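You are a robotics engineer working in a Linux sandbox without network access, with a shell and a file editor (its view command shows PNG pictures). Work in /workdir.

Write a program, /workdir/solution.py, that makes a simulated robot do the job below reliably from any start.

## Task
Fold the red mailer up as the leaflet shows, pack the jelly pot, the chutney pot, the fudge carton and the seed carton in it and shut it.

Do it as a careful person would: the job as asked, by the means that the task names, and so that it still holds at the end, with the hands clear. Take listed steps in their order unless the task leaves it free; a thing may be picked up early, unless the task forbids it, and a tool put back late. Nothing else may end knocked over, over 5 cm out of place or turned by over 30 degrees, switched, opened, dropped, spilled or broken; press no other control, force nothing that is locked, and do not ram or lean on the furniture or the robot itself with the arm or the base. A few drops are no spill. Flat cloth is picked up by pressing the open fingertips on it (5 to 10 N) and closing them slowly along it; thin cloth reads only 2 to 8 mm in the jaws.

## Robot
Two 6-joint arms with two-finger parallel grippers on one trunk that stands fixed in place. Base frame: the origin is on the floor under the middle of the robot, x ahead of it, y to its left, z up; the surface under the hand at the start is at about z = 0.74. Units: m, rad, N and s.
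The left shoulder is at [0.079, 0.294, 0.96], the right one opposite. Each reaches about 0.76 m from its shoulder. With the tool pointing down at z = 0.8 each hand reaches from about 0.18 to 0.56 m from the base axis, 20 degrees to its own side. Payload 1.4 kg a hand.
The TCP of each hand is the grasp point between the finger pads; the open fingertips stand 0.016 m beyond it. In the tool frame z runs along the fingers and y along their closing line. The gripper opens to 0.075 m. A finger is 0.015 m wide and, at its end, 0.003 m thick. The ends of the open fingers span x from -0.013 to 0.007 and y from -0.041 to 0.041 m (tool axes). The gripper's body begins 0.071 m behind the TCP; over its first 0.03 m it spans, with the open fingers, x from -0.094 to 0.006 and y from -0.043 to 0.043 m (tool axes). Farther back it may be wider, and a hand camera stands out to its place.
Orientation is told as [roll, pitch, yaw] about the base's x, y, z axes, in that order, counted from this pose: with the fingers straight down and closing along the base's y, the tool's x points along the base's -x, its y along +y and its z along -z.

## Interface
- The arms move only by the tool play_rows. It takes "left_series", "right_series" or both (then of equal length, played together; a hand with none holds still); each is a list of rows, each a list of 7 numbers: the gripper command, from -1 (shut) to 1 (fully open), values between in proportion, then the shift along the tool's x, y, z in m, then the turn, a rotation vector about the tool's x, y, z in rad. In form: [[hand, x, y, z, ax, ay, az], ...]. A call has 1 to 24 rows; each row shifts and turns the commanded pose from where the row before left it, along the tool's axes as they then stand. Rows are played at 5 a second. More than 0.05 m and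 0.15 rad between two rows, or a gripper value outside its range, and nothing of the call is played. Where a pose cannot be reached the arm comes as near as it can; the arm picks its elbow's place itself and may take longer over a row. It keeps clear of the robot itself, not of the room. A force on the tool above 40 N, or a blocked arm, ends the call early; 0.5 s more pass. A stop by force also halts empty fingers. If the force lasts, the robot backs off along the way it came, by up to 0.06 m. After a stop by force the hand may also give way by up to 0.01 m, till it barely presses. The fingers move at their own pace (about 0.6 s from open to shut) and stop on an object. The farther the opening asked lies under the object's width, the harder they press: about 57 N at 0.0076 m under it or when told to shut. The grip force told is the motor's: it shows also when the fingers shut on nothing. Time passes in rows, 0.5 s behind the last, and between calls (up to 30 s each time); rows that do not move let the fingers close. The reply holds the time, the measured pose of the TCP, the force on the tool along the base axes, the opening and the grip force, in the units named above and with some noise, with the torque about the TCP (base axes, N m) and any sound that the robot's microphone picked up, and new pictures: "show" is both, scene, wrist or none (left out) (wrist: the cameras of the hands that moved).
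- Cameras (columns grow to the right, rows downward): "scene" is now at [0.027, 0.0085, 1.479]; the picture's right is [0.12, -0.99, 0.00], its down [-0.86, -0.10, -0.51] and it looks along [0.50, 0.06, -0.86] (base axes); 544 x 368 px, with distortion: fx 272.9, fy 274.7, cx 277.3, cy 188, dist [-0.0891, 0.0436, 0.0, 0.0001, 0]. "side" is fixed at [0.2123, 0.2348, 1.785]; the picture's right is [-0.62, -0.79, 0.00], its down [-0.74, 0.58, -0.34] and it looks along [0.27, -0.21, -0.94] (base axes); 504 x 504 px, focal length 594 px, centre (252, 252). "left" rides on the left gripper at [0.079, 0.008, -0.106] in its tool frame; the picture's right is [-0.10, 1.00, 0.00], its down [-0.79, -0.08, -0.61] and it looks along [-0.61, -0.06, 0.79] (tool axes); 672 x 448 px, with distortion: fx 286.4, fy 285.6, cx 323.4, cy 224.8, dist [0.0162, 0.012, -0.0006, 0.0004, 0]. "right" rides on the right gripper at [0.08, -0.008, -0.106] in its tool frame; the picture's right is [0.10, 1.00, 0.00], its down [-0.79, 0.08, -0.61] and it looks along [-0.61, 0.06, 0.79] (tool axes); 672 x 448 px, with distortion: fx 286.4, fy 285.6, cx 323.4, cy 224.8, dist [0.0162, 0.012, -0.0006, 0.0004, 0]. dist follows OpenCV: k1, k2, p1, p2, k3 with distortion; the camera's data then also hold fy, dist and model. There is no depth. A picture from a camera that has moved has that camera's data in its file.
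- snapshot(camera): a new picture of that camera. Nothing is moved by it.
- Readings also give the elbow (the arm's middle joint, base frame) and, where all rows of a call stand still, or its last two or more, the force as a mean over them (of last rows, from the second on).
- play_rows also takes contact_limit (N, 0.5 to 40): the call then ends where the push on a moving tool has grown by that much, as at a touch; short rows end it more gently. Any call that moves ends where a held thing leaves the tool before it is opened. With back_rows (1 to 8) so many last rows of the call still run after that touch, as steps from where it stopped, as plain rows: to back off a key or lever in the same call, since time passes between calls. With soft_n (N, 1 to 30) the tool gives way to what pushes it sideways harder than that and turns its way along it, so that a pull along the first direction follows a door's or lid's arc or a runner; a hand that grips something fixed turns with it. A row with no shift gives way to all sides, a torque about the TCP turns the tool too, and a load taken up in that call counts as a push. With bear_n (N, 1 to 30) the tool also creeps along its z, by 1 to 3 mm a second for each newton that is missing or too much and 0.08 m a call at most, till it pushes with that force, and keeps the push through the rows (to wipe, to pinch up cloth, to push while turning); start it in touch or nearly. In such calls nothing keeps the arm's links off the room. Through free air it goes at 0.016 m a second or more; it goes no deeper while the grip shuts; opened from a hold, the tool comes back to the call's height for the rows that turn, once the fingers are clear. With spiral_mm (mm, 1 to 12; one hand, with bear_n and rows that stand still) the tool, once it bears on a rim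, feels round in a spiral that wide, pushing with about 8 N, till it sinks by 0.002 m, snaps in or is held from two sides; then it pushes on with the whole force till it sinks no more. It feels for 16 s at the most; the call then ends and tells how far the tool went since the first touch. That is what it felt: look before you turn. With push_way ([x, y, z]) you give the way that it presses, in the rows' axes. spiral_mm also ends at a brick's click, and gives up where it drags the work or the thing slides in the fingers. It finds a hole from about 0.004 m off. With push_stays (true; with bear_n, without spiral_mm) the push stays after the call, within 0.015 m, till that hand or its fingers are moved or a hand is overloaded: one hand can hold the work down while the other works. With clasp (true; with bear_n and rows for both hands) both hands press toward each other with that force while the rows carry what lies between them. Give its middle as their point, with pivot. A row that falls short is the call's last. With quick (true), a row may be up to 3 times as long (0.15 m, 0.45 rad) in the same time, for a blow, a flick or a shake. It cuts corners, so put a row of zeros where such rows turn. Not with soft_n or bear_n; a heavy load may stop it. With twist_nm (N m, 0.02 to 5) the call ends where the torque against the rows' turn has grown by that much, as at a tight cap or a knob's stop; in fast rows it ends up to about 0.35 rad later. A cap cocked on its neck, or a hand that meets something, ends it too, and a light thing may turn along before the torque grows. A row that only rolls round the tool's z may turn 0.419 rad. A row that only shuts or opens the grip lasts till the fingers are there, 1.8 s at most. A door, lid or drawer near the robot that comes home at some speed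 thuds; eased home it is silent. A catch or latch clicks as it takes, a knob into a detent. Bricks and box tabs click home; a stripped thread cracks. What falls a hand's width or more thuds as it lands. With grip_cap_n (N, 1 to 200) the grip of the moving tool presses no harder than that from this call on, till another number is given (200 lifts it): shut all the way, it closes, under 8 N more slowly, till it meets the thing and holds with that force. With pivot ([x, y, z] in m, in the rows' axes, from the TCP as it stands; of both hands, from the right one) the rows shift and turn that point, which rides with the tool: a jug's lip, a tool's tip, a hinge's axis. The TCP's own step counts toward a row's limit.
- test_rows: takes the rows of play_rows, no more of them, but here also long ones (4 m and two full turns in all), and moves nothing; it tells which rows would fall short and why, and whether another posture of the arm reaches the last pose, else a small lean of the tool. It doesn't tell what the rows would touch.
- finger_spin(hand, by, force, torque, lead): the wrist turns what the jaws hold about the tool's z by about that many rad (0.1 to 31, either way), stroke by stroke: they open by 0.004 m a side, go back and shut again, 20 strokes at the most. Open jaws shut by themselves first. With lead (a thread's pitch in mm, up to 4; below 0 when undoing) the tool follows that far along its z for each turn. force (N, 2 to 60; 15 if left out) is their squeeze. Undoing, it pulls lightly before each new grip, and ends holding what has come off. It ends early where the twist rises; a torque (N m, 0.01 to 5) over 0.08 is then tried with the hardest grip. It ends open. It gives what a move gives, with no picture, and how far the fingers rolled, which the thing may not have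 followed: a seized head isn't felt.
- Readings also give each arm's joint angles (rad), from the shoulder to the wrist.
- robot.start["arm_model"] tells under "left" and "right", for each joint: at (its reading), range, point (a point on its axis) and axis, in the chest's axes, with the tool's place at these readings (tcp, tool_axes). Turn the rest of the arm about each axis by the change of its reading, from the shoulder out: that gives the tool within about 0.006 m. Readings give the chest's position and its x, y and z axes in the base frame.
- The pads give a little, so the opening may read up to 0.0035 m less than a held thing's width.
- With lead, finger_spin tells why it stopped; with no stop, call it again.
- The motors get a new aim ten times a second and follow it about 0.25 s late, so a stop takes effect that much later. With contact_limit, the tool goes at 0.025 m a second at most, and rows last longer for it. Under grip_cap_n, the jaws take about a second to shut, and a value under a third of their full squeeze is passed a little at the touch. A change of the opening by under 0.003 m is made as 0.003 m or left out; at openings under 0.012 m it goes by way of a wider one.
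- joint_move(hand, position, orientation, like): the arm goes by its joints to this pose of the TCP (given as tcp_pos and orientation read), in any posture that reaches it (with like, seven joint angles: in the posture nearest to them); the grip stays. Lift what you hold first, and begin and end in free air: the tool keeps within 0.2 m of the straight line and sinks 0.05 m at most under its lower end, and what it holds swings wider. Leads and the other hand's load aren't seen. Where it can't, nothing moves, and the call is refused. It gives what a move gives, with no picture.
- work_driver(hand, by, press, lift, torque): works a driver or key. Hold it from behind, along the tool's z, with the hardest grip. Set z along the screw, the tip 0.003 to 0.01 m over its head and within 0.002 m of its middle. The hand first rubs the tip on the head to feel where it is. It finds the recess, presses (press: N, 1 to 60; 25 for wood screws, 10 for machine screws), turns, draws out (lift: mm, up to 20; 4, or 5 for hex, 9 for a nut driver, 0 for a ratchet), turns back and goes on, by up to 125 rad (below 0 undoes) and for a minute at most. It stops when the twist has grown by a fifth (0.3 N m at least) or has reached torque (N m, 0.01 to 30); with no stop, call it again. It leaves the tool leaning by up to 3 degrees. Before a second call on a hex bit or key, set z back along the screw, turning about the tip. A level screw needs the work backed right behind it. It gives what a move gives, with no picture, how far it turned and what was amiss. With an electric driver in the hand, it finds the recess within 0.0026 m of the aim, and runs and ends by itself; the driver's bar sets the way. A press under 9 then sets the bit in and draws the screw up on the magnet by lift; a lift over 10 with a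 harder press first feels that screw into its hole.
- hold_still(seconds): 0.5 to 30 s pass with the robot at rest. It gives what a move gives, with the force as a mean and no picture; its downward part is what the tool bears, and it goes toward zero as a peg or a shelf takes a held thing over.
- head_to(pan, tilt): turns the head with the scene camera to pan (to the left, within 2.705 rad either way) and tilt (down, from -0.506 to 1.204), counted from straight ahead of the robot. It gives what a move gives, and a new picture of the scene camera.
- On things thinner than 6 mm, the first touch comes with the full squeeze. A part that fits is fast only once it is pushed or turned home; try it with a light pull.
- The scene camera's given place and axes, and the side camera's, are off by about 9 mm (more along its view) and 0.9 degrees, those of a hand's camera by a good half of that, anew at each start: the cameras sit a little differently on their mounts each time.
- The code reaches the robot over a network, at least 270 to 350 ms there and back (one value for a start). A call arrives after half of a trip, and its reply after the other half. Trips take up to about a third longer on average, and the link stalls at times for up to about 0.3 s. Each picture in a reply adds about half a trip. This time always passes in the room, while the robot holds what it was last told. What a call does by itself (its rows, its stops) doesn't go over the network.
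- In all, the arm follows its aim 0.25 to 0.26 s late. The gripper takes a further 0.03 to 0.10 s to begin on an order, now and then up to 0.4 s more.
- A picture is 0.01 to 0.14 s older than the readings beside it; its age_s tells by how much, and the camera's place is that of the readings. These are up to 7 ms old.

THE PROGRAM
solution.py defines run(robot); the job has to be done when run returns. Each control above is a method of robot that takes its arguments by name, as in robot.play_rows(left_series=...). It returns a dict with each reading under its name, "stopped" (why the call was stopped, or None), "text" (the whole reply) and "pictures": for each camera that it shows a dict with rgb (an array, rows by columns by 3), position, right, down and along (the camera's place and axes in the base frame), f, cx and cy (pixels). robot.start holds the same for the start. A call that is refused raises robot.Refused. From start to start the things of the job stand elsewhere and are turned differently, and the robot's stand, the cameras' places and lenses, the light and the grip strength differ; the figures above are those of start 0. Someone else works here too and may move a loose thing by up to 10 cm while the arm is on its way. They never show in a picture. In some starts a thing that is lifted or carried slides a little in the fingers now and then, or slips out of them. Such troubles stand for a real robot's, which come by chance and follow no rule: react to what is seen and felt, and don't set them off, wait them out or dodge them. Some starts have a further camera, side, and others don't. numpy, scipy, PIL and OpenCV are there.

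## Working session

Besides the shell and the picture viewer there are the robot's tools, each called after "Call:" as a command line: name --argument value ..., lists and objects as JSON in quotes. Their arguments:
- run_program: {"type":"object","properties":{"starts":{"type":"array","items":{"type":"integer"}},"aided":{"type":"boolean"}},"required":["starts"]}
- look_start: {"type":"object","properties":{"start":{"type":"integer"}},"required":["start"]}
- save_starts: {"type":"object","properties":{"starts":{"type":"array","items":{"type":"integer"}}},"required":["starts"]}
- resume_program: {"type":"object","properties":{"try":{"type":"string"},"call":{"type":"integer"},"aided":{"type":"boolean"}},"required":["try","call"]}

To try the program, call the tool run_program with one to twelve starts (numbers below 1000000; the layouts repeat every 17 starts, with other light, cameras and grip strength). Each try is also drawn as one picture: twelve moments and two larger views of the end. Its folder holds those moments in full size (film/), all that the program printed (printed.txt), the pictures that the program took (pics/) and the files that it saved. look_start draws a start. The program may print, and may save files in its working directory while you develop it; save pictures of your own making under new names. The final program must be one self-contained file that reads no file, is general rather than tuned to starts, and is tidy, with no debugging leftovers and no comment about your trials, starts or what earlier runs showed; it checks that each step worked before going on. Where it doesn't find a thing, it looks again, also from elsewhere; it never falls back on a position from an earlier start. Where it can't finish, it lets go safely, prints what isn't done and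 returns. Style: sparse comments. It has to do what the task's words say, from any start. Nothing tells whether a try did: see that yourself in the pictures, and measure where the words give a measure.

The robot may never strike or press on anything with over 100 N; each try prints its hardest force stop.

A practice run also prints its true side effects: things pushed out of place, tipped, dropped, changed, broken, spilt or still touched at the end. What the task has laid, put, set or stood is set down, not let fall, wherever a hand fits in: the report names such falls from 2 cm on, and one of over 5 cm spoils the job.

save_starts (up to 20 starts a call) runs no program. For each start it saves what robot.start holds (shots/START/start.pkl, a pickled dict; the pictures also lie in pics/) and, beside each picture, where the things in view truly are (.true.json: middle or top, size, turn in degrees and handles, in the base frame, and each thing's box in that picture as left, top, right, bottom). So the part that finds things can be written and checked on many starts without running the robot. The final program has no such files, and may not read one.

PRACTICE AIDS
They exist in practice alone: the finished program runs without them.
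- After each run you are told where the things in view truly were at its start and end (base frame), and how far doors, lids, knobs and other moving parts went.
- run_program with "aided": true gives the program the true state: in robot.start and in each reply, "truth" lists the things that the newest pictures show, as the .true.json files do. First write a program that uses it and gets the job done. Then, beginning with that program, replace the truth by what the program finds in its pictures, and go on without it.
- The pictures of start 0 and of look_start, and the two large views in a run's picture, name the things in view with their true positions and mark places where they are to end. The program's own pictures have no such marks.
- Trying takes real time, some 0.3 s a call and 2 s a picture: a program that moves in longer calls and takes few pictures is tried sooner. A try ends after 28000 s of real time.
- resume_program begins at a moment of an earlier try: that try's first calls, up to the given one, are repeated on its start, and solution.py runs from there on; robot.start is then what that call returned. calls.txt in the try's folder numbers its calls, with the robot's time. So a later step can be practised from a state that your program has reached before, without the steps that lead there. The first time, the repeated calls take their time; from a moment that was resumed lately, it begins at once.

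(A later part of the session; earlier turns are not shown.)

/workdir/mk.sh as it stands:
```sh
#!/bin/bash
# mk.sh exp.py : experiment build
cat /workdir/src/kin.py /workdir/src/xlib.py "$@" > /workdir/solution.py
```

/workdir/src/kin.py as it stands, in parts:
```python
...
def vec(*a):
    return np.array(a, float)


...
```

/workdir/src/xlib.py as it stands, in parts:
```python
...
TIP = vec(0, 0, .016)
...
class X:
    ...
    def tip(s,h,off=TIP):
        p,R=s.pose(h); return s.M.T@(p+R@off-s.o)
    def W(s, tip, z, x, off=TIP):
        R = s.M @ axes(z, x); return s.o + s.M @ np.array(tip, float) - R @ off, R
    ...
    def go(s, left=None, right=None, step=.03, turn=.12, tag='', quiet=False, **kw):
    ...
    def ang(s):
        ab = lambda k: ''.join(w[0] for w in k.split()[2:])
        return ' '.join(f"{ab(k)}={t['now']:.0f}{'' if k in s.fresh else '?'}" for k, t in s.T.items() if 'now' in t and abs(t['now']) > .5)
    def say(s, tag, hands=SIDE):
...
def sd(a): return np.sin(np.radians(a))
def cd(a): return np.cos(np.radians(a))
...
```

Call:
run_program --starts '[1]' --aided true

```text
start 1: the program ran to its end; ended at 97 s after 24 calls; force stops 0; side effects: gift mailer is still touched; picture: runs/011_start1/film.png
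truly, at the start (base frame, m): red mailer middle [0.372, 0.095, 0.741], turned -82.0 degrees; jelly pot middle [0.335, 0.402, 0.756], turned 21.0 degrees; red mailer inside top [0.375, 0.096, 0.743], turned -82.0 degrees; chutney pot middle [0.583, 0.347, 0.756], turned 109.0 degrees; fudge carton middle [0.352, -0.206, 0.75], turned -67.0 degrees; seed carton middle [0.467, -0.273, 0.749], turned -97.0 degrees; red mailer right front ear middle [0.304, -0.042, 0.741], turned to -0.0 degrees (shut 90.0, open 0.0); red mailer right wall top middle [0.395, -0.068, 0.741], turned to 0.0 degrees (shut 90.0, open 0.0); red mailer right inner wall middle [0.4, -0.099, 0.741], turned to 0.0 degrees (shut 90.0, open 0.0); red mailer right outer wall middle [0.391, -0.036, 0.741], turned to -0.0 degrees (shut 90.0, open 0.0); red mailer right back ear middle [0.476, -0.017, 0.741], turned to 0.0 degrees (shut 90.0, open 0.0); red mailer front wall middle [0.285, 0.082, 0.741], turned to 0.0 degrees (shut 90.0, open 0.0); red mailer left wall top middle [0.348, 0.258, 0.741], turned to 0.0 degrees (shut 90.0, open 0.0); red mailer left outer wall middle [0.352, 0.226, 0.741], turned to -0.0 degrees (shut 90.0, open 0.0); red mailer left front ear middle [0.267, 0.207, 0.741], turned to -0.0 degrees (shut 90.0, open 0.0); red mailer left inner wall middle [0.343, 0.29, 0.741], turned to 0.0 degrees (shut 90.0, open 0.0)
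truly, at the end (base frame, m): red mailer middle [0.372, 0.094, 0.741], turned -82.0 degrees; jelly pot middle [0.335, 0.402, 0.756], turned 21.0 degrees; red mailer inside top [0.376, 0.094, 0.743], turned -82.0 degrees; chutney pot middle [0.583, 0.347, 0.756], turned 109.0 degrees; fudge carton middle [0.352, -0.206, 0.75], turned -67.0 degrees; seed carton middle [0.467, -0.273, 0.749], turned -97.0 degrees; red mailer right inner wall middle [0.401, -0.101, 0.742], turned to 0.9 degrees (shut 90.0, open 0.0); red mailer right wall top middle [0.396, -0.07, 0.742], turned to 0.8 degrees (shut 90.0, open 0.0); red mailer right outer wall middle [0.391, -0.038, 0.741], turned to 0.0 degrees (shut 90.0, open 0.0); red mailer back wall middle [0.459, 0.106, 0.741], turned to 0.0 degrees (shut 90.0, open 0.0); red mailer front wall middle [0.285, 0.081, 0.741], turned to 0.0 degrees (shut 90.0, open 0.0); red mailer left outer wall middle [0.353, 0.225, 0.741], turned to 0.0 degrees (shut 90.0, open 0.0); red mailer right front ear middle [0.305, -0.044, 0.742], turned to 0.0 degrees (shut 90.0, open 0.0); red mailer right back ear middle [0.476, -0.019, 0.742], turned to 0.0 degrees (shut 90.0, open 0.0); red mailer left back ear middle [0.439, 0.231, 0.742], turned to 0.0 degrees (shut 90.0, open 0.0); red mailer left front ear middle [0.268, 0.206, 0.742], turned to 0.0 degrees (shut 90.0, open 0.0)
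truly, parts that move: red mailer right front ear turns from 90 (shut) to 0 (open) degrees: -0 at the start, -0 to -0 on the way, 0 at the end; red mailer right wall top turns from 90 (shut) to 0 (open) degrees: 0 at the start, 0 to 0.9 on the way, 0.8 at the end; red mailer right inner wall turns from 90 (shut) to 0 (open) degrees: 0 at the start, 0 to 1 on the way, 0.9 at the end; red mailer right outer wall turns from 90 (shut) to 0 (open) degrees: -0 at the start, -0 to -0 on the way, 0 at the end; red mailer right back ear turns from 90 (shut) to 0 (open) degrees: 0 at the start, 0 to 0 on the way, 0 at the end; red mailer front wall turns from 90 (shut) to 0 (open) degrees: 0 at the start, 0 to 0 on the way, 0 at the end; red mailer left wall top turns from 90 (shut) to 0 (open) degrees: 0 at the start, 0 to 0 on the way, -0 at the end; red mailer left outer wall turns from 90 (shut) to 0 (open) degrees: -0 at the start, -0 to -0 on the way, 0 at the end
#3  l[-19   3  -1] F[-4.2 -0.5 10.1] g0 | M[0 0 1] y-82 t0 | 
#5  r[221   1   2] F[3.2 0.1 1.9] g0 | M[0 0 1] y-82 t0 | 
#6  r[210  -3  21] F[ 0.2 -0.1 -3.3] g0 | M[0 0 1] y-82 t0 | rwt=1 riw=1
#7  r[199   1  50] F[-0.4  0.  -0.7] g0 | M[0 0 1] y-82 t0 | rwt=1 riw=1
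#8  r[184   0  53] F[-0.6 -0.2 -0.5] g0 | M[0 0 1] y-82 t0 | rwt=1 riw=1
#9  r[161   3  44] F[ 1.3 -0.2  0.6] g0 | M[0 0 1] y-82 t0 | rwt=1 riw=1
#10 push r[151   1  44] F[ 0.7 -0.1  0.5] g0 | M[0 0 1] y-82 t0 | rwt=1 riw=1
#11 back r[189   0  32] F[-1.1  0.4 -0.8] g0 | M[0 0 1] y-82 t0 | rwt=1 riw=1
#12 push r[131  -1  46] F[ 1.  -0.2  0.9] g0 | M[0 0 1] y-82 t0 | rwt=1 riw=1
#13 back r[189   1  31] F[-1.1  0.4 -0.8] g0 | M[0 0 1] y-82 t0 | rwt=1 riw=1
#14 push r[115  -1  47] F[ 0.3 -0.   0.6] g0 | M[1 0 1] y-82 t0 | rwt=1 riw=1
#15 back r[189   0  29] F[-1.4  0.6 -1.1] g0 | M[1 0 1] y-82 t0 | rwt=1 riw=1
#16 push r[102  -4  46] F[ 0.5 -0.   0.6] g0 | M[1 0 1] y-82 t0 | rwt=1 riw=1
#17 back r[190   0  29] F[-1.5  1.1 -1.1] g0 | M[1 0 1] y-82 t0 | rwt=1 riw=1
#18 push r[88 -6 40] F[0.5 0.  1. ] g0 | M[1 0 1] y-82 t0 | rwt=1 riw=1
#19 back r[190   0  30] F[-0.8  0.4 -0.8] g0 | M[1 0 1] y-82 t0 | rwt=1 riw=1
#21 push r[72 -4 34] F[-0.4  0.1  0.2] g0 | M[1 0 1] y-82 t0 | rwt=1 riw=1
#22 back r[190  -1  30] F[-1.1  0.6 -0.9] g0 | M[1 0 1] y-82 t0 | rwt=1 riw=1
#23  r[190   0  30] F[-1.   0.6 -0.8] g0 | M[1 0 1] y-82 t0 | rwt=1 riw=1
```

```bash
cd /workdir; cat > exp/e7.py <<'E'
def run(robot):
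    x=X(robot); W=x.W
    x.go(left=[W((-.25,0,.2),(0,0,-1),(0,-1,0))],right=[W((.3,0,.15),(0,0,-1),(0,-1,0))],show='scene',quiet=True)
    Z,Xx=(sd(10),0,-cd(10)),(0,-1,0)
    x.go(left=[(*W((-.06,0,.1),Z,Xx),-1),W((-.06,0,.025),Z,Xx)],quiet=True)
    x.go(left=[W((-.06,0,-.035),Z,Xx)],step=.008)
    def lift():
        t=x.T['red mailer right inner wall']; return round(t['centre'][2]*1e3-741.5,1)
    def trial(g,a,push,down,step):
        off=TIP+vec(0,-(g+1)*.01875,0)
        def P(u,z): return W((u,0,z),(-sd(a),0,-cd(a)),Xx,off)
        x.go(right=[(*P(.24,.05),g),P(.24,.015)],quiet=True)
        x.go(right=[P(.24,-down),P(.222-push,-down)],step=.005,quiet=True)
        o=f'g{g} a{a} push{push} down{down} step{step}: {np.round(x.tip("right",off)*1e3,1)[[0,2]]} {lift()}'
        for z in (.012,.024):
            x.go(right=[P(.222-push,z)],step=step,quiet=True); o+=f' | {np.round(x.tip("right",off)*1e3,1)[[0,2]]} {lift()}'
        x.go(right=[P(.24,.024),P(.24,.05)],step=.02,quiet=True)
        print(o,'after',x.ang())
    for g,a in ((-1,0),(-1,8),(-1,15),(-1,25),(1,8),(1,18),(1,30),(1,45),(1,60)):
        for push,step in ((.018,.005),(.018,.0015),(.03,.003)):
            trial(g,a,push,.004,step)
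    x.say('')
E
./mk.sh exp/e7.py
```

```text
(no output)
```

Call:
run_program --starts '[1]' --aided true

```text
start 1: the program ran to its end; ended at 305 s after 138 calls; force stops 3, the hardest at 40 N; side effects: none; picture: runs/012_start1/film.png
truly, at the start (base frame, m): red mailer middle [0.372, 0.095, 0.741], turned -82.0 degrees; jelly pot middle [0.335, 0.402, 0.756], turned 21.0 degrees; red mailer inside top [0.375, 0.096, 0.743], turned -82.0 degrees; chutney pot middle [0.583, 0.347, 0.756], turned 109.0 degrees; fudge carton middle [0.352, -0.206, 0.75], turned -67.0 degrees; seed carton middle [0.467, -0.273, 0.749], turned -97.0 degrees; red mailer right front ear middle [0.304, -0.042, 0.741], turned to -0.0 degrees (shut 90.0, open 0.0); red mailer right wall top middle [0.395, -0.068, 0.741], turned to 0.0 degrees (shut 90.0, open 0.0); red mailer right inner wall middle [0.4, -0.099, 0.741], turned to 0.0 degrees (shut 90.0, open 0.0); red mailer right outer wall middle [0.391, -0.036, 0.741], turned to -0.0 degrees (shut 90.0, open 0.0); red mailer right back ear middle [0.476, -0.017, 0.741], turned to 0.0 degrees (shut 90.0, open 0.0); red mailer front wall middle [0.285, 0.082, 0.741], turned to 0.0 degrees (shut 90.0, open 0.0); red mailer left wall top middle [0.348, 0.258, 0.741], turned to 0.0 degrees (shut 90.0, open 0.0); red mailer left outer wall middle [0.352, 0.226, 0.741], turned to -0.0 degrees (shut 90.0, open 0.0); red mailer left front ear middle [0.267, 0.207, 0.741], turned to -0.0 degrees (shut 90.0, open 0.0); red mailer left inner wall middle [0.343, 0.29, 0.741], turned to 0.0 degrees (shut 90.0, open 0.0)
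truly, at the end (base frame, m): red mailer middle [0.369, 0.13, 0.741], turned -86.0 degrees; jelly pot middle [0.335, 0.402, 0.756], turned 21.0 degrees; red mailer inside top [0.373, 0.13, 0.743], turned -86.0 degrees; chutney pot middle [0.583, 0.347, 0.756], turned 109.0 degrees; fudge carton middle [0.352, -0.206, 0.75], turned -67.0 degrees; seed carton middle [0.467, -0.273, 0.749], turned -97.0 degrees; red mailer back wall middle [0.456, 0.136, 0.742], turned to 0.0 degrees (shut 90.0, open 0.0); red mailer front wall middle [0.281, 0.123, 0.742], turned to 0.0 degrees (shut 90.0, open 0.0); red mailer right inner wall middle [0.383, -0.066, 0.742], turned to 0.2 degrees (shut 90.0, open 0.0); red mailer left outer wall middle [0.359, 0.262, 0.742], turned to 0.0 degrees (shut 90.0, open 0.0); red mailer right wall top middle [0.381, -0.035, 0.742], turned to 0.2 degrees (shut 90.0, open 0.0); red mailer left back ear middle [0.446, 0.262, 0.742], turned to 0.0 degrees (shut 90.0, open 0.0); red mailer left front ear middle [0.273, 0.249, 0.742], turned to 0.0 degrees (shut 90.0, open 0.0); red mailer left wall top middle [0.356, 0.294, 0.742], turned to 0.0 degrees (shut 90.0, open 0.0); red mailer right outer wall middle [0.378, -0.002, 0.742], turned to 0.0 degrees (shut 90.0, open 0.0); red mailer left inner wall middle [0.354, 0.326, 0.742], turned to 0.0 degrees (shut 90.0, open 0.0)
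truly, parts that move: red mailer right front ear turns from 90 (shut) to 0 (open) degrees: -0 at the start, -0 to -0 on the way, 0 at the end; red mailer right wall top turns from 90 (shut) to 0 (open) degrees: 0 at the start, 0 to 4.9 on the way, 0.2 at the end; red mailer right inner wall turns from 90 (shut) to 0 (open) degrees: 0 at the start, 0 to 4.7 on the way, 0.2 at the end; red mailer right outer wall turns from 90 (shut) to 0 (open) degrees: -0 at the start, -0 to 4.7 on the way, 0 at the end; red mailer right back ear turns from 90 (shut) to 0 (open) degrees: 0 at the start, 0 to 0 on the way, 0 at the end; red mailer front wall turns from 90 (shut) to 0 (open) degrees: 0 at the start, 0 to 0 on the way, 0 at the end; red mailer left wall top turns from 90 (shut) to 0 (open) degrees: 0 at the start, 0 to 0 on the way, 0 at the end; red mailer left outer wall turns from 90 (shut) to 0 (open) degrees: -0 at the start, -0 to -0 on the way, 0 at the end
['stops so far: 3, the hardest at 40 N']
  >> None ['stops so far: 3, the hardest at 40 N']
  >> None ['stops so far: 3, the hardest at 40 N']
g1 a30 push0.03 down0.004 step0.003: [218.9   3. ] 1.5 | [196.3   7.4] 0.5 | [195.8  15.6] 0.5 after 
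  >> None ['stops so far: 3, the hardest at 40 N']
  >> None ['stops so far: 3, the hardest at 40 N']
  >> None ['stops so far: 3, the hardest at 40 N']
  >> None ['stops so far: 3, the hardest at 40 N']
  >> None ['stops so far: 3, the hardest at 40 N']
g1 a45 push0.018 down0.004 step0.005: [222.5   3.6] 0.5 | [207.3   5.9] 0.5 | [207.1  14.9] 0.5 after 
  >> None ['stops so far: 3, the hardest at 40 N']
  >> None ['stops so far: 3, the hardest at 40 N']
  >> None ['stops so far: 3, the hardest at 40 N']
  >> None ['stops so far: 3, the hardest at 40 N']
  >> None ['stops so far: 3, the hardest at 40 N']
g1 a45 push0.018 down0.004 step0.0015: [219.2   3.8] 0.5 | [206.5   5.8] 0.5 | [207.1  15.5] 0.5 after 
  >> None ['stops so far: 3, the hardest at 40 N']
  >> None ['stops so far: 3, the hardest at 40 N']
  >> None ['stops so far: 3, the hardest at 40 N']
  >> None ['stops so far: 3, the hardest at 40 N']
  >> None ['stops so far: 3, the hardest at 40 N']
g1 a45 push0.03 down0.004 step0.003: [209.3   3.9] 0.5 | [198.1   5.2] 0.5 | [195.8  15. ] 0.5 after 
  >> None ['stops so far: 3, the hardest at 40 N']
  >> None ['stops so far: 3, the hardest at 40 N']
  >> None ['stops so far: 3, the hardest at 40 N']
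  >> None ['stops so far: 3, the hardest at 40 N']
  >> None ['stops so far: 3, the hardest at 40 N']
g1 a60 push0.018 down0.004 step0.005: [220.7   4.7] 0.5 | [206.8   5.9] 0.5 | [206.6  15.4] 0.5 after 
  >> None ['stops so far: 3, the hardest at 40 N']
  >> None ['stops so far: 3, the hardest at 40 N']
  >> None ['stops so far: 3, the hardest at 40 N']
  >> None ['stops so far: 3, the hardest at 40 N']
  >> None ['stops so far: 3, the hardest at 40 N']
g1 a60 push0.018 down0.004 step0.0015: [221.6   4.8] 0.5 | [206.2   6. ] 0.5 | [205.2  16.7] 0.5 after 
  >> None ['stops so far: 3, the hardest at 40 N']
  >> None ['stops so far: 3, the hardest at 40 N']
  >> None ['stops so far: 3, the hardest at 40 N']
  >> None ['stops so far: 3, the hardest at 40 N']
  >> None ['stops so far: 3, the hardest at 40 N']
g1 a60 push0.03 down0.004 step0.003: [209.    4.8] 0.5 | [191.7   6.2] 0.5 | [191.1  17.6] 0.5 after 
#138  l[-57   3   2] F[-5.5 -0.5 23.1] g0 r[218  -4  74] F[-2.9  1.  -1.8] g74 | M[-35   2   1] y-86 t0 |
```

```bash
cd /workdir; grep -v '>>' runs/012_start1/printed.txt | head -150
```

```text
#3  l[-59   3  -1] F[-4.9 -0.7 19.4] g0 | M[0 0 1] y-82 t0 | 
g-1 a0 push0.018 down0.004 step0.005: [221.4   0.5] -0.5 | [221.6   5.4] 2.5 | [221.   14.6] 9.5 after rwt=1 riw=1
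g-1 a0 push0.018 down0.004 step0.0015: [222.    0.4] 1.5 | [222.4   4.6] 3.5 | [221.4  15.8] 11.5 after rwt=1 riw=1
g-1 a0 push0.03 down0.004 step0.003: [221.7   0.5] 0.5 | [221.5   4.1] 2.5 | [219.7  16.4] 10.5 after rwt=1 riw=1
g-1 a8 push0.018 down0.004 step0.005: [221.6   1. ] 0.5 | [221.8   3.9] 2.5 | [220.8  15.6] 10.5 after rwt=1 riw=1
g-1 a8 push0.018 down0.004 step0.0015: [221.9   0.8] 0.5 | [221.8   5.4] 3.5 | [221.   14.8] 10.5 after rwt=1 riw=1
g-1 a8 push0.03 down0.004 step0.003: [221.    0.6] 0.5 | [221.    3.6] 2.5 | [220.3  14.3] 9.5 after rwt=1 riw=1
g-1 a15 push0.018 down0.004 step0.005: [221.2   1.2] 0.5 | [221.7   2.9] 1.5 | [221.2  14.1] 9.5 after rwt=1 riw=1
g-1 a15 push0.018 down0.004 step0.0015: [221.4   1.2] 1.5 | [221.6   3.8] 2.5 | [221.3  13.9] 9.5 after rwt=1 riw=1
g-1 a15 push0.03 down0.004 step0.003: [220.8   1.4] 1.5 | [221.    3.2] 1.5 | [220.4  12.7] 8.5 after rwt=1 riw=1
g-1 a25 push0.018 down0.004 step0.005: [221.7   2.1] 1.5 | [221.6   3.1] 1.5 | [221.2  14.1] 8.5 after rwt=1 riw=1
g-1 a25 push0.018 down0.004 step0.0015: [221.9   2.1] 1.5 | [221.8   2.9] 1.5 | [221.6  12.8] 8.5 after rwt=1 riw=1
g-1 a25 push0.03 down0.004 step0.003: [228.2   2.9] 1.5 | [197.5   5.9] 0.5 | [196.7  15.5] 0.5 after 
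g1 a8 push0.018 down0.004 step0.005: [215.7   0.6] 0.5 | [209.7   4.8] 0.5 | [208.9  17.1] 0.5 after 
g1 a8 push0.018 down0.004 step0.0015: [214.7   0.7] 0.5 | [209.4   4.4] 0.5 | [209.   16.2] 0.5 after 
g1 a8 push0.03 down0.004 step0.003: [202.8   0.6] 0.5 | [198.    4.5] 0.5 | [196.6  15.5] 0.5 after 
g1 a18 push0.018 down0.004 step0.005: [211.3   1.6] 0.5 | [208.5   5.3] 0.5 | [208.8  16.6] 0.5 after 
g1 a18 push0.018 down0.004 step0.0015: [213.6   1.3] 0.5 | [209.9   4.1] 0.5 | [209.4  15.4] 0.5 after 
g1 a18 push0.03 down0.004 step0.003: [201.1   1.6] 0.5 | [197.7   5.9] 1.5 | [196.7  15.9] 1.5 after row=1
g1 a30 push0.018 down0.004 step0.005: [208.3   2.7] 1.5 | [208.2   5. ] 1.5 | [208.1  16.2] 1.5 after row=1
g1 a30 push0.018 down0.004 step0.0015: [217.2   3. ] 1.5 | [207.9   6.8] 1.5 | [207.1  15.6] 1.5 after row=1
g1 a30 push0.03 down0.004 step0.003: [218.9   3. ] 1.5 | [196.3   7.4] 0.5 | [195.8  15.6] 0.5 after 
g1 a45 push0.018 down0.004 step0.005: [222.5   3.6] 0.5 | [207.3   5.9] 0.5 | [207.1  14.9] 0.5 after 
g1 a45 push0.018 down0.004 step0.0015: [219.2   3.8] 0.5 | [206.5   5.8] 0.5 | [207.1  15.5] 0.5 after 
g1 a45 push0.03 down0.004 step0.003: [209.3   3.9] 0.5 | [198.1   5.2] 0.5 | [195.8  15. ] 0.5 after 
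g1 a60 push0.018 down0.004 step0.005: [220.7   4.7] 0.5 | [206.8   5.9] 0.5 | [206.6  15.4] 0.5 after 
g1 a60 push0.018 down0.004 step0.0015: [221.6   4.8] 0.5 | [206.2   6. ] 0.5 | [205.2  16.7] 0.5 after 
g1 a60 push0.03 down0.004 step0.003: [209.    4.8] 0.5 | [191.7   6.2] 0.5 | [191.1  17.6] 0.5 after 
#138  l[-57   3   2] F[-5.5 -0.5 23.1] g0 r[218  -4  74] F[-2.9  1.  -1.8] g74 | M[-35   2   1] y-86 t0 | 
```

```bash
cd /workdir; cat src/xlib.py; cat src/kin.py; cat exp/e7.py; cat mk.sh
```

```text
import time
np.set_printoptions(precision=4, suppress=True, linewidth=200)
TIP = vec(0, 0, .016)
def axes(z, x):
    z = unit(z); x = np.array(x, float); x = unit(x - z * (x @ z))
    return np.c_[x, np.cross(z, x), z]
STD=('t:','left_','right_','chest','head','left joints','right joints')
class X:
    def __init__(s, robot):
        s.robot = robot; s.r = robot.start
        s.cmd = {h: s.pose(h) for h in SIDE}
        s.g = {h: 1. if s.r[h+'_finger_gap']>.07 else (-1. if s.r[h+'_finger_gap']<.004 else s.r[h+'_finger_gap']/.0375-1) for h in SIDE}
        s.T = {}; s.n=0; s.o=np.zeros(3); s.M=np.eye(3)
        s.note(s.r); s.frame()
    def log(s,r):
        import pickle
        with open('log.pkl','ab') as f: pickle.dump(dict(n=s.n,cmd=dict(s.cmd),g=dict(s.g),r={k:v for k,v in r.items() if k!='text'},last={k:v for k,v in s.r.items() if k not in('text','pictures','truth')}),f)
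    def frame(s):
        if 'red mailer' in s.T:
            m = s.T['red mailer']; s.o = vec(*m['centre'][:2], .74); s.M = rz(m['yaw'])
    def note(s, r):
        s.fresh=set()
        for t in r.get('truth') or []: s.T[t['name']] = t; s.fresh.add(t['name'])
    def pose(s, h):
        return np.array(s.r[h + '_tcp_pos']), Rot.from_euler('xyz', s.r[h + '_orientation']).as_matrix() @ R0
    def tip(s,h,off=TIP):
        p,R=s.pose(h); return s.M.T@(p+R@off-s.o)
    def W(s, tip, z, x, off=TIP):
        R = s.M @ axes(z, x); return s.o + s.M @ np.array(tip, float) - R @ off, R
    def rows(s, h, way, step, turn):
        p, R = s.cmd[h]; g = s.g[h]; out = []
        for w in way:
            p1, R1 = w[0], w[1]; g1 = w[2] if len(w) > 2 else g
            rv = logr(R.T @ R1)
            n = int(max(1, np.ceil(np.linalg.norm(p1 - p) / step - 1e-6), np.ceil(np.linalg.norm(rv) / turn - 1e-6)))
            for i in range(1, n + 1):
                out.append((p + (p1 - p) * i / n, R @ rotv(rv * i / n), g1))
            p, R, g = p1, R1, g1
        worst=min((ik(h,a,b)[1],i) for i,(a,b,c) in enumerate(out))
        if worst[0]<0.02: print('  !! reach',h,worst,ik(h,*out[worst[1]][:2])[0])
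        return out
    def go(s, left=None, right=None, step=.03, turn=.12, tag='', quiet=False, **kw):
        ser = {h: s.rows(h, w, step, turn) for h, w in (('left', left), ('right', right)) if w}
        n = max(len(v) for v in ser.values())
        for h in ser: ser[h] += [ser[h][-1]] * (n - len(ser[h]))
        show=kw.pop('show',None)
        for k in range(0, n, 24):
            a = dict(kw)
            if show and k+24>=n: a['show']=show
            for h, v in ser.items():
                rr = []; p, R = s.cmd[h]
                for p1, R1, g in v[k:k + 24]:
                    rr.append([float(x) for x in (g, *(R.T @ (p1 - p)), *logr(R.T @ R1))]); p, R = p1, R1
                a[h + '_series'] = rr; s.cmd[h] = (p, R); s.g[h] = g
            s.r = s.robot.play_rows(**a); s.n+=1; s.note(s.r); s.log(s.r)
            extra = [l for l in s.r['text'].split('\n') if l and not l.startswith(STD)]
            if extra or s.r['stopped']: print('  >>', s.r['stopped'], extra)
            short='out of reach' in s.r['text']
            if s.r['stopped'] or 'bear_n' in kw or short:
                for h in ser: s.cmd[h] = s.pose(h)
            if s.r['stopped'] or short: break
        if not quiet: s.say(tag, list(ser))
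        return s.r
    def ang(s):
        ab = lambda k: ''.join(w[0] for w in k.split()[2:])
        return ' '.join(f"{ab(k)}={t['now']:.0f}{'' if k in s.fresh else '?'}" for k, t in s.T.items() if 'now' in t and abs(t['now']) > .5)
    def say(s, tag, hands=SIDE):
        m = s.T.get('red mailer')
        o = f"#{s.n} {tag} "
        for h in hands:
            e = s.M.T@(s.pose(h)[0] - s.cmd[h][0])
            p,R=s.pose(h); q=np.delete(s.r[h+'_joint angles'],2); J=jacobian(h,q,p+R@TIP)[:3].T; w=1/vec(.45,1.2,.6,.07,.07,.05)
            F=np.linalg.lstsq(J*w[:,None],KP*(q-ik(h,*s.cmd[h])[0])*w,rcond=None)[0]
            o += f"{h[0]}{np.round(s.tip(h)*1e3).astype(int)} F{np.round(s.M.T@F,1)} g{s.r[h+'_finger_gap']*1e3:.0f} "
        if m: o += f"| M{np.round(s.M.T@(vec(*m['centre'])-s.o)*1e3).astype(int)} y{m['yaw']:.0f} t{m['tilt']} | {s.ang()}"
        print(o)
    def snap(s, *cams):
        for c in cams:
            r = s.robot.snapshot(camera=c); s.n+=1; s.note(r); s.log(r)
        return r
def sd(a): return np.sin(np.radians(a))
def cd(a): return np.cos(np.radians(a))
def WF(x,h,tip,z,xx,F,off=TIP):
    p,R=x.W(tip,z,xx,off); return loaded(h,p,R,p+R@off,x.M@np.array(F,float))
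import numpy as np
import cv2
from scipy.spatial.transform import Rotation as Rot

R0 = np.diag([-1., 1., -1.])
SIDE = {'left': 1., 'right': -1.}
Q_LO = np.array([-2.583, -1.536, 0.035, -1.536, 0.035, -2.059])
Q_HI = np.array([3.019, 2.059, 3.054, 1.536, 3.107, 2.059])


def vec(*a):
    return np.array(a, float)


def unit(v):
    v = np.asarray(v, float)
    return v / np.linalg.norm(v)


def rotv(v):
    return cv2.Rodrigues(np.asarray(v, float))[0]


def logr(R):
    return Rot.from_matrix(R).as_rotvec()


def rx(deg):
    return rotv([np.radians(deg), 0, 0])


def ry(deg):
    return rotv([0, np.radians(deg), 0])


def rz(deg):
    return rotv([0, 0, np.radians(deg)])


def wrap(a, half=np.pi):
    return (a + half) % (2 * half) - half


def fk(hand, q, links=False):
    s = SIDE[hand]
    pts = [(.06, .3 * s, .96), (.08, .3 * s, .96), (.08, .3 * s, 1.224), (.325, .3 * s, 1.284),
           (.399, .3 * s, 1.284), (.399, .3 * s, 1.284)]
    axes = [(0, 0, -s), (0, 1, 0), (0, 1, 0), (0, 1, 0), (0, 0, s), (-s, 0, 0)]
    R, t, out = np.eye(3), np.zeros(3), []
    for p, a, d in zip(pts, axes, np.asarray(q) - [0, 0, np.pi / 2, 0, np.pi / 2, 0]):
        p, J = np.array(p), rotv(np.array(a) * d)
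        out.append((R @ p + t, R @ np.array(a, float)))
        t = t + R @ (p - J @ p)
        R = R @ J
    pose = R @ vec(.5653, .3 * s, 1.24) + t, R @ np.array([[0, 0, 1.], [0, 1, 0], [-1, 0, 0]])
    return (*pose, out) if links else pose


def ik(hand, p, R):
    """Joint angles for a TCP pose and the least room left to a joint's end (rad, below 0: out of reach)."""
    s = SIDE[hand]
    w = p + R @ vec(-.044, 0, -.1663) - vec(.06, .3 * s, .96)
    az = np.arctan2(w[1], w[0])
    T = rotv([0, 0, -az]) @ R
    z = T[:, 2]
    side = np.arcsin(np.clip(z[1], -1, 1))
    pitch = np.arctan2(-z[2], z[0])
    X = rotv([0, 0, -side]) @ rotv([0, -pitch, 0]) @ T[:, 1]
    roll = np.arctan2(X[2], X[1])
    r, h = np.hypot(w[0], w[1]) - .02 - .074 * np.cos(pitch), w[2] + .074 * np.sin(pitch)
    a, b, d = .264, np.hypot(.245, .06), np.hypot(r, h)
    over = max(0., d - (a + b))
    d = min(d, a + b - 1e-9)
    q2 = np.arctan2(r, h) - np.arccos(np.clip((a * a + d * d - b * b) / (2 * a * d), -1, 1))
    q3 = np.pi - np.arccos(np.clip((a * a + b * b - d * d) / (2 * a * b), -1, 1)) + np.arctan2(.06, .245)
    q = vec(-s * az, q2, q3, pitch - q2 - q3 + np.pi / 2, np.pi / 2 + s * side, -s * roll)
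    room = min((q - Q_LO).min(), (Q_HI - q).min(), q3 - .45 - 10 * over)
    return q, room


def jacobian(hand, q, point):
    links = fk(hand, q, True)[2]
    return np.array([np.r_[np.cross(a, point - o), a] for o, a in links]).T


KP = vec(80, 80, 80, 10, 10, 10)


def loaded(hand, p, R, point, force):
    """The command under which the soft arm stands at p, R while its point pushes with that force."""
    q = ik(hand, p, R)[0]
    return fk(hand, q + jacobian(hand, q, point)[:3].T @ force / KP)
def run(robot):
    x=X(robot); W=x.W
    x.go(left=[W((-.25,0,.2),(0,0,-1),(0,-1,0))],right=[W((.3,0,.15),(0,0,-1),(0,-1,0))],show='scene',quiet=True)
    Z,Xx=(sd(10),0,-cd(10)),(0,-1,0)
    x.go(left=[(*W((-.06,0,.1),Z,Xx),-1),W((-.06,0,.025),Z,Xx)],quiet=True)
    x.go(left=[W((-.06,0,-.035),Z,Xx)],step=.008)
    def lift():
        t=x.T['red mailer right inner wall']; return round(t['centre'][2]*1e3-741.5,1)
    def trial(g,a,push,down,step):
        off=TIP+vec(0,-(g+1)*.01875,0)
        def P(u,z): return W((u,0,z),(-sd(a),0,-cd(a)),Xx,off)
        x.go(right=[(*P(.24,.05),g),P(.24,.015)],quiet=True)
        x.go(right=[P(.24,-down),P(.222-push,-down)],step=.005,quiet=True)
        o=f'g{g} a{a} push{push} down{down} step{step}: {np.round(x.tip("right",off)*1e3,1)[[0,2]]} {lift()}'
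        for z in (.012,.024):
            x.go(right=[P(.222-push,z)],step=step,quiet=True); o+=f' | {np.round(x.tip("right",off)*1e3,1)[[0,2]]} {lift()}'
        x.go(right=[P(.24,.024),P(.24,.05)],step=.02,quiet=True)
        print(o,'after',x.ang())
    for g,a in ((-1,0),(-1,8),(-1,15),(-1,25),(1,8),(1,18),(1,30),(1,45),(1,60)):
        for push,step in ((.018,.005),(.018,.0015),(.03,.003)):
            trial(g,a,push,.004,step)
    x.say('')
#!/bin/bash
# mk.sh exp.py : experiment build
cat /workdir/src/kin.py /workdir/src/xlib.py "$@" > /workdir/solution.py
```

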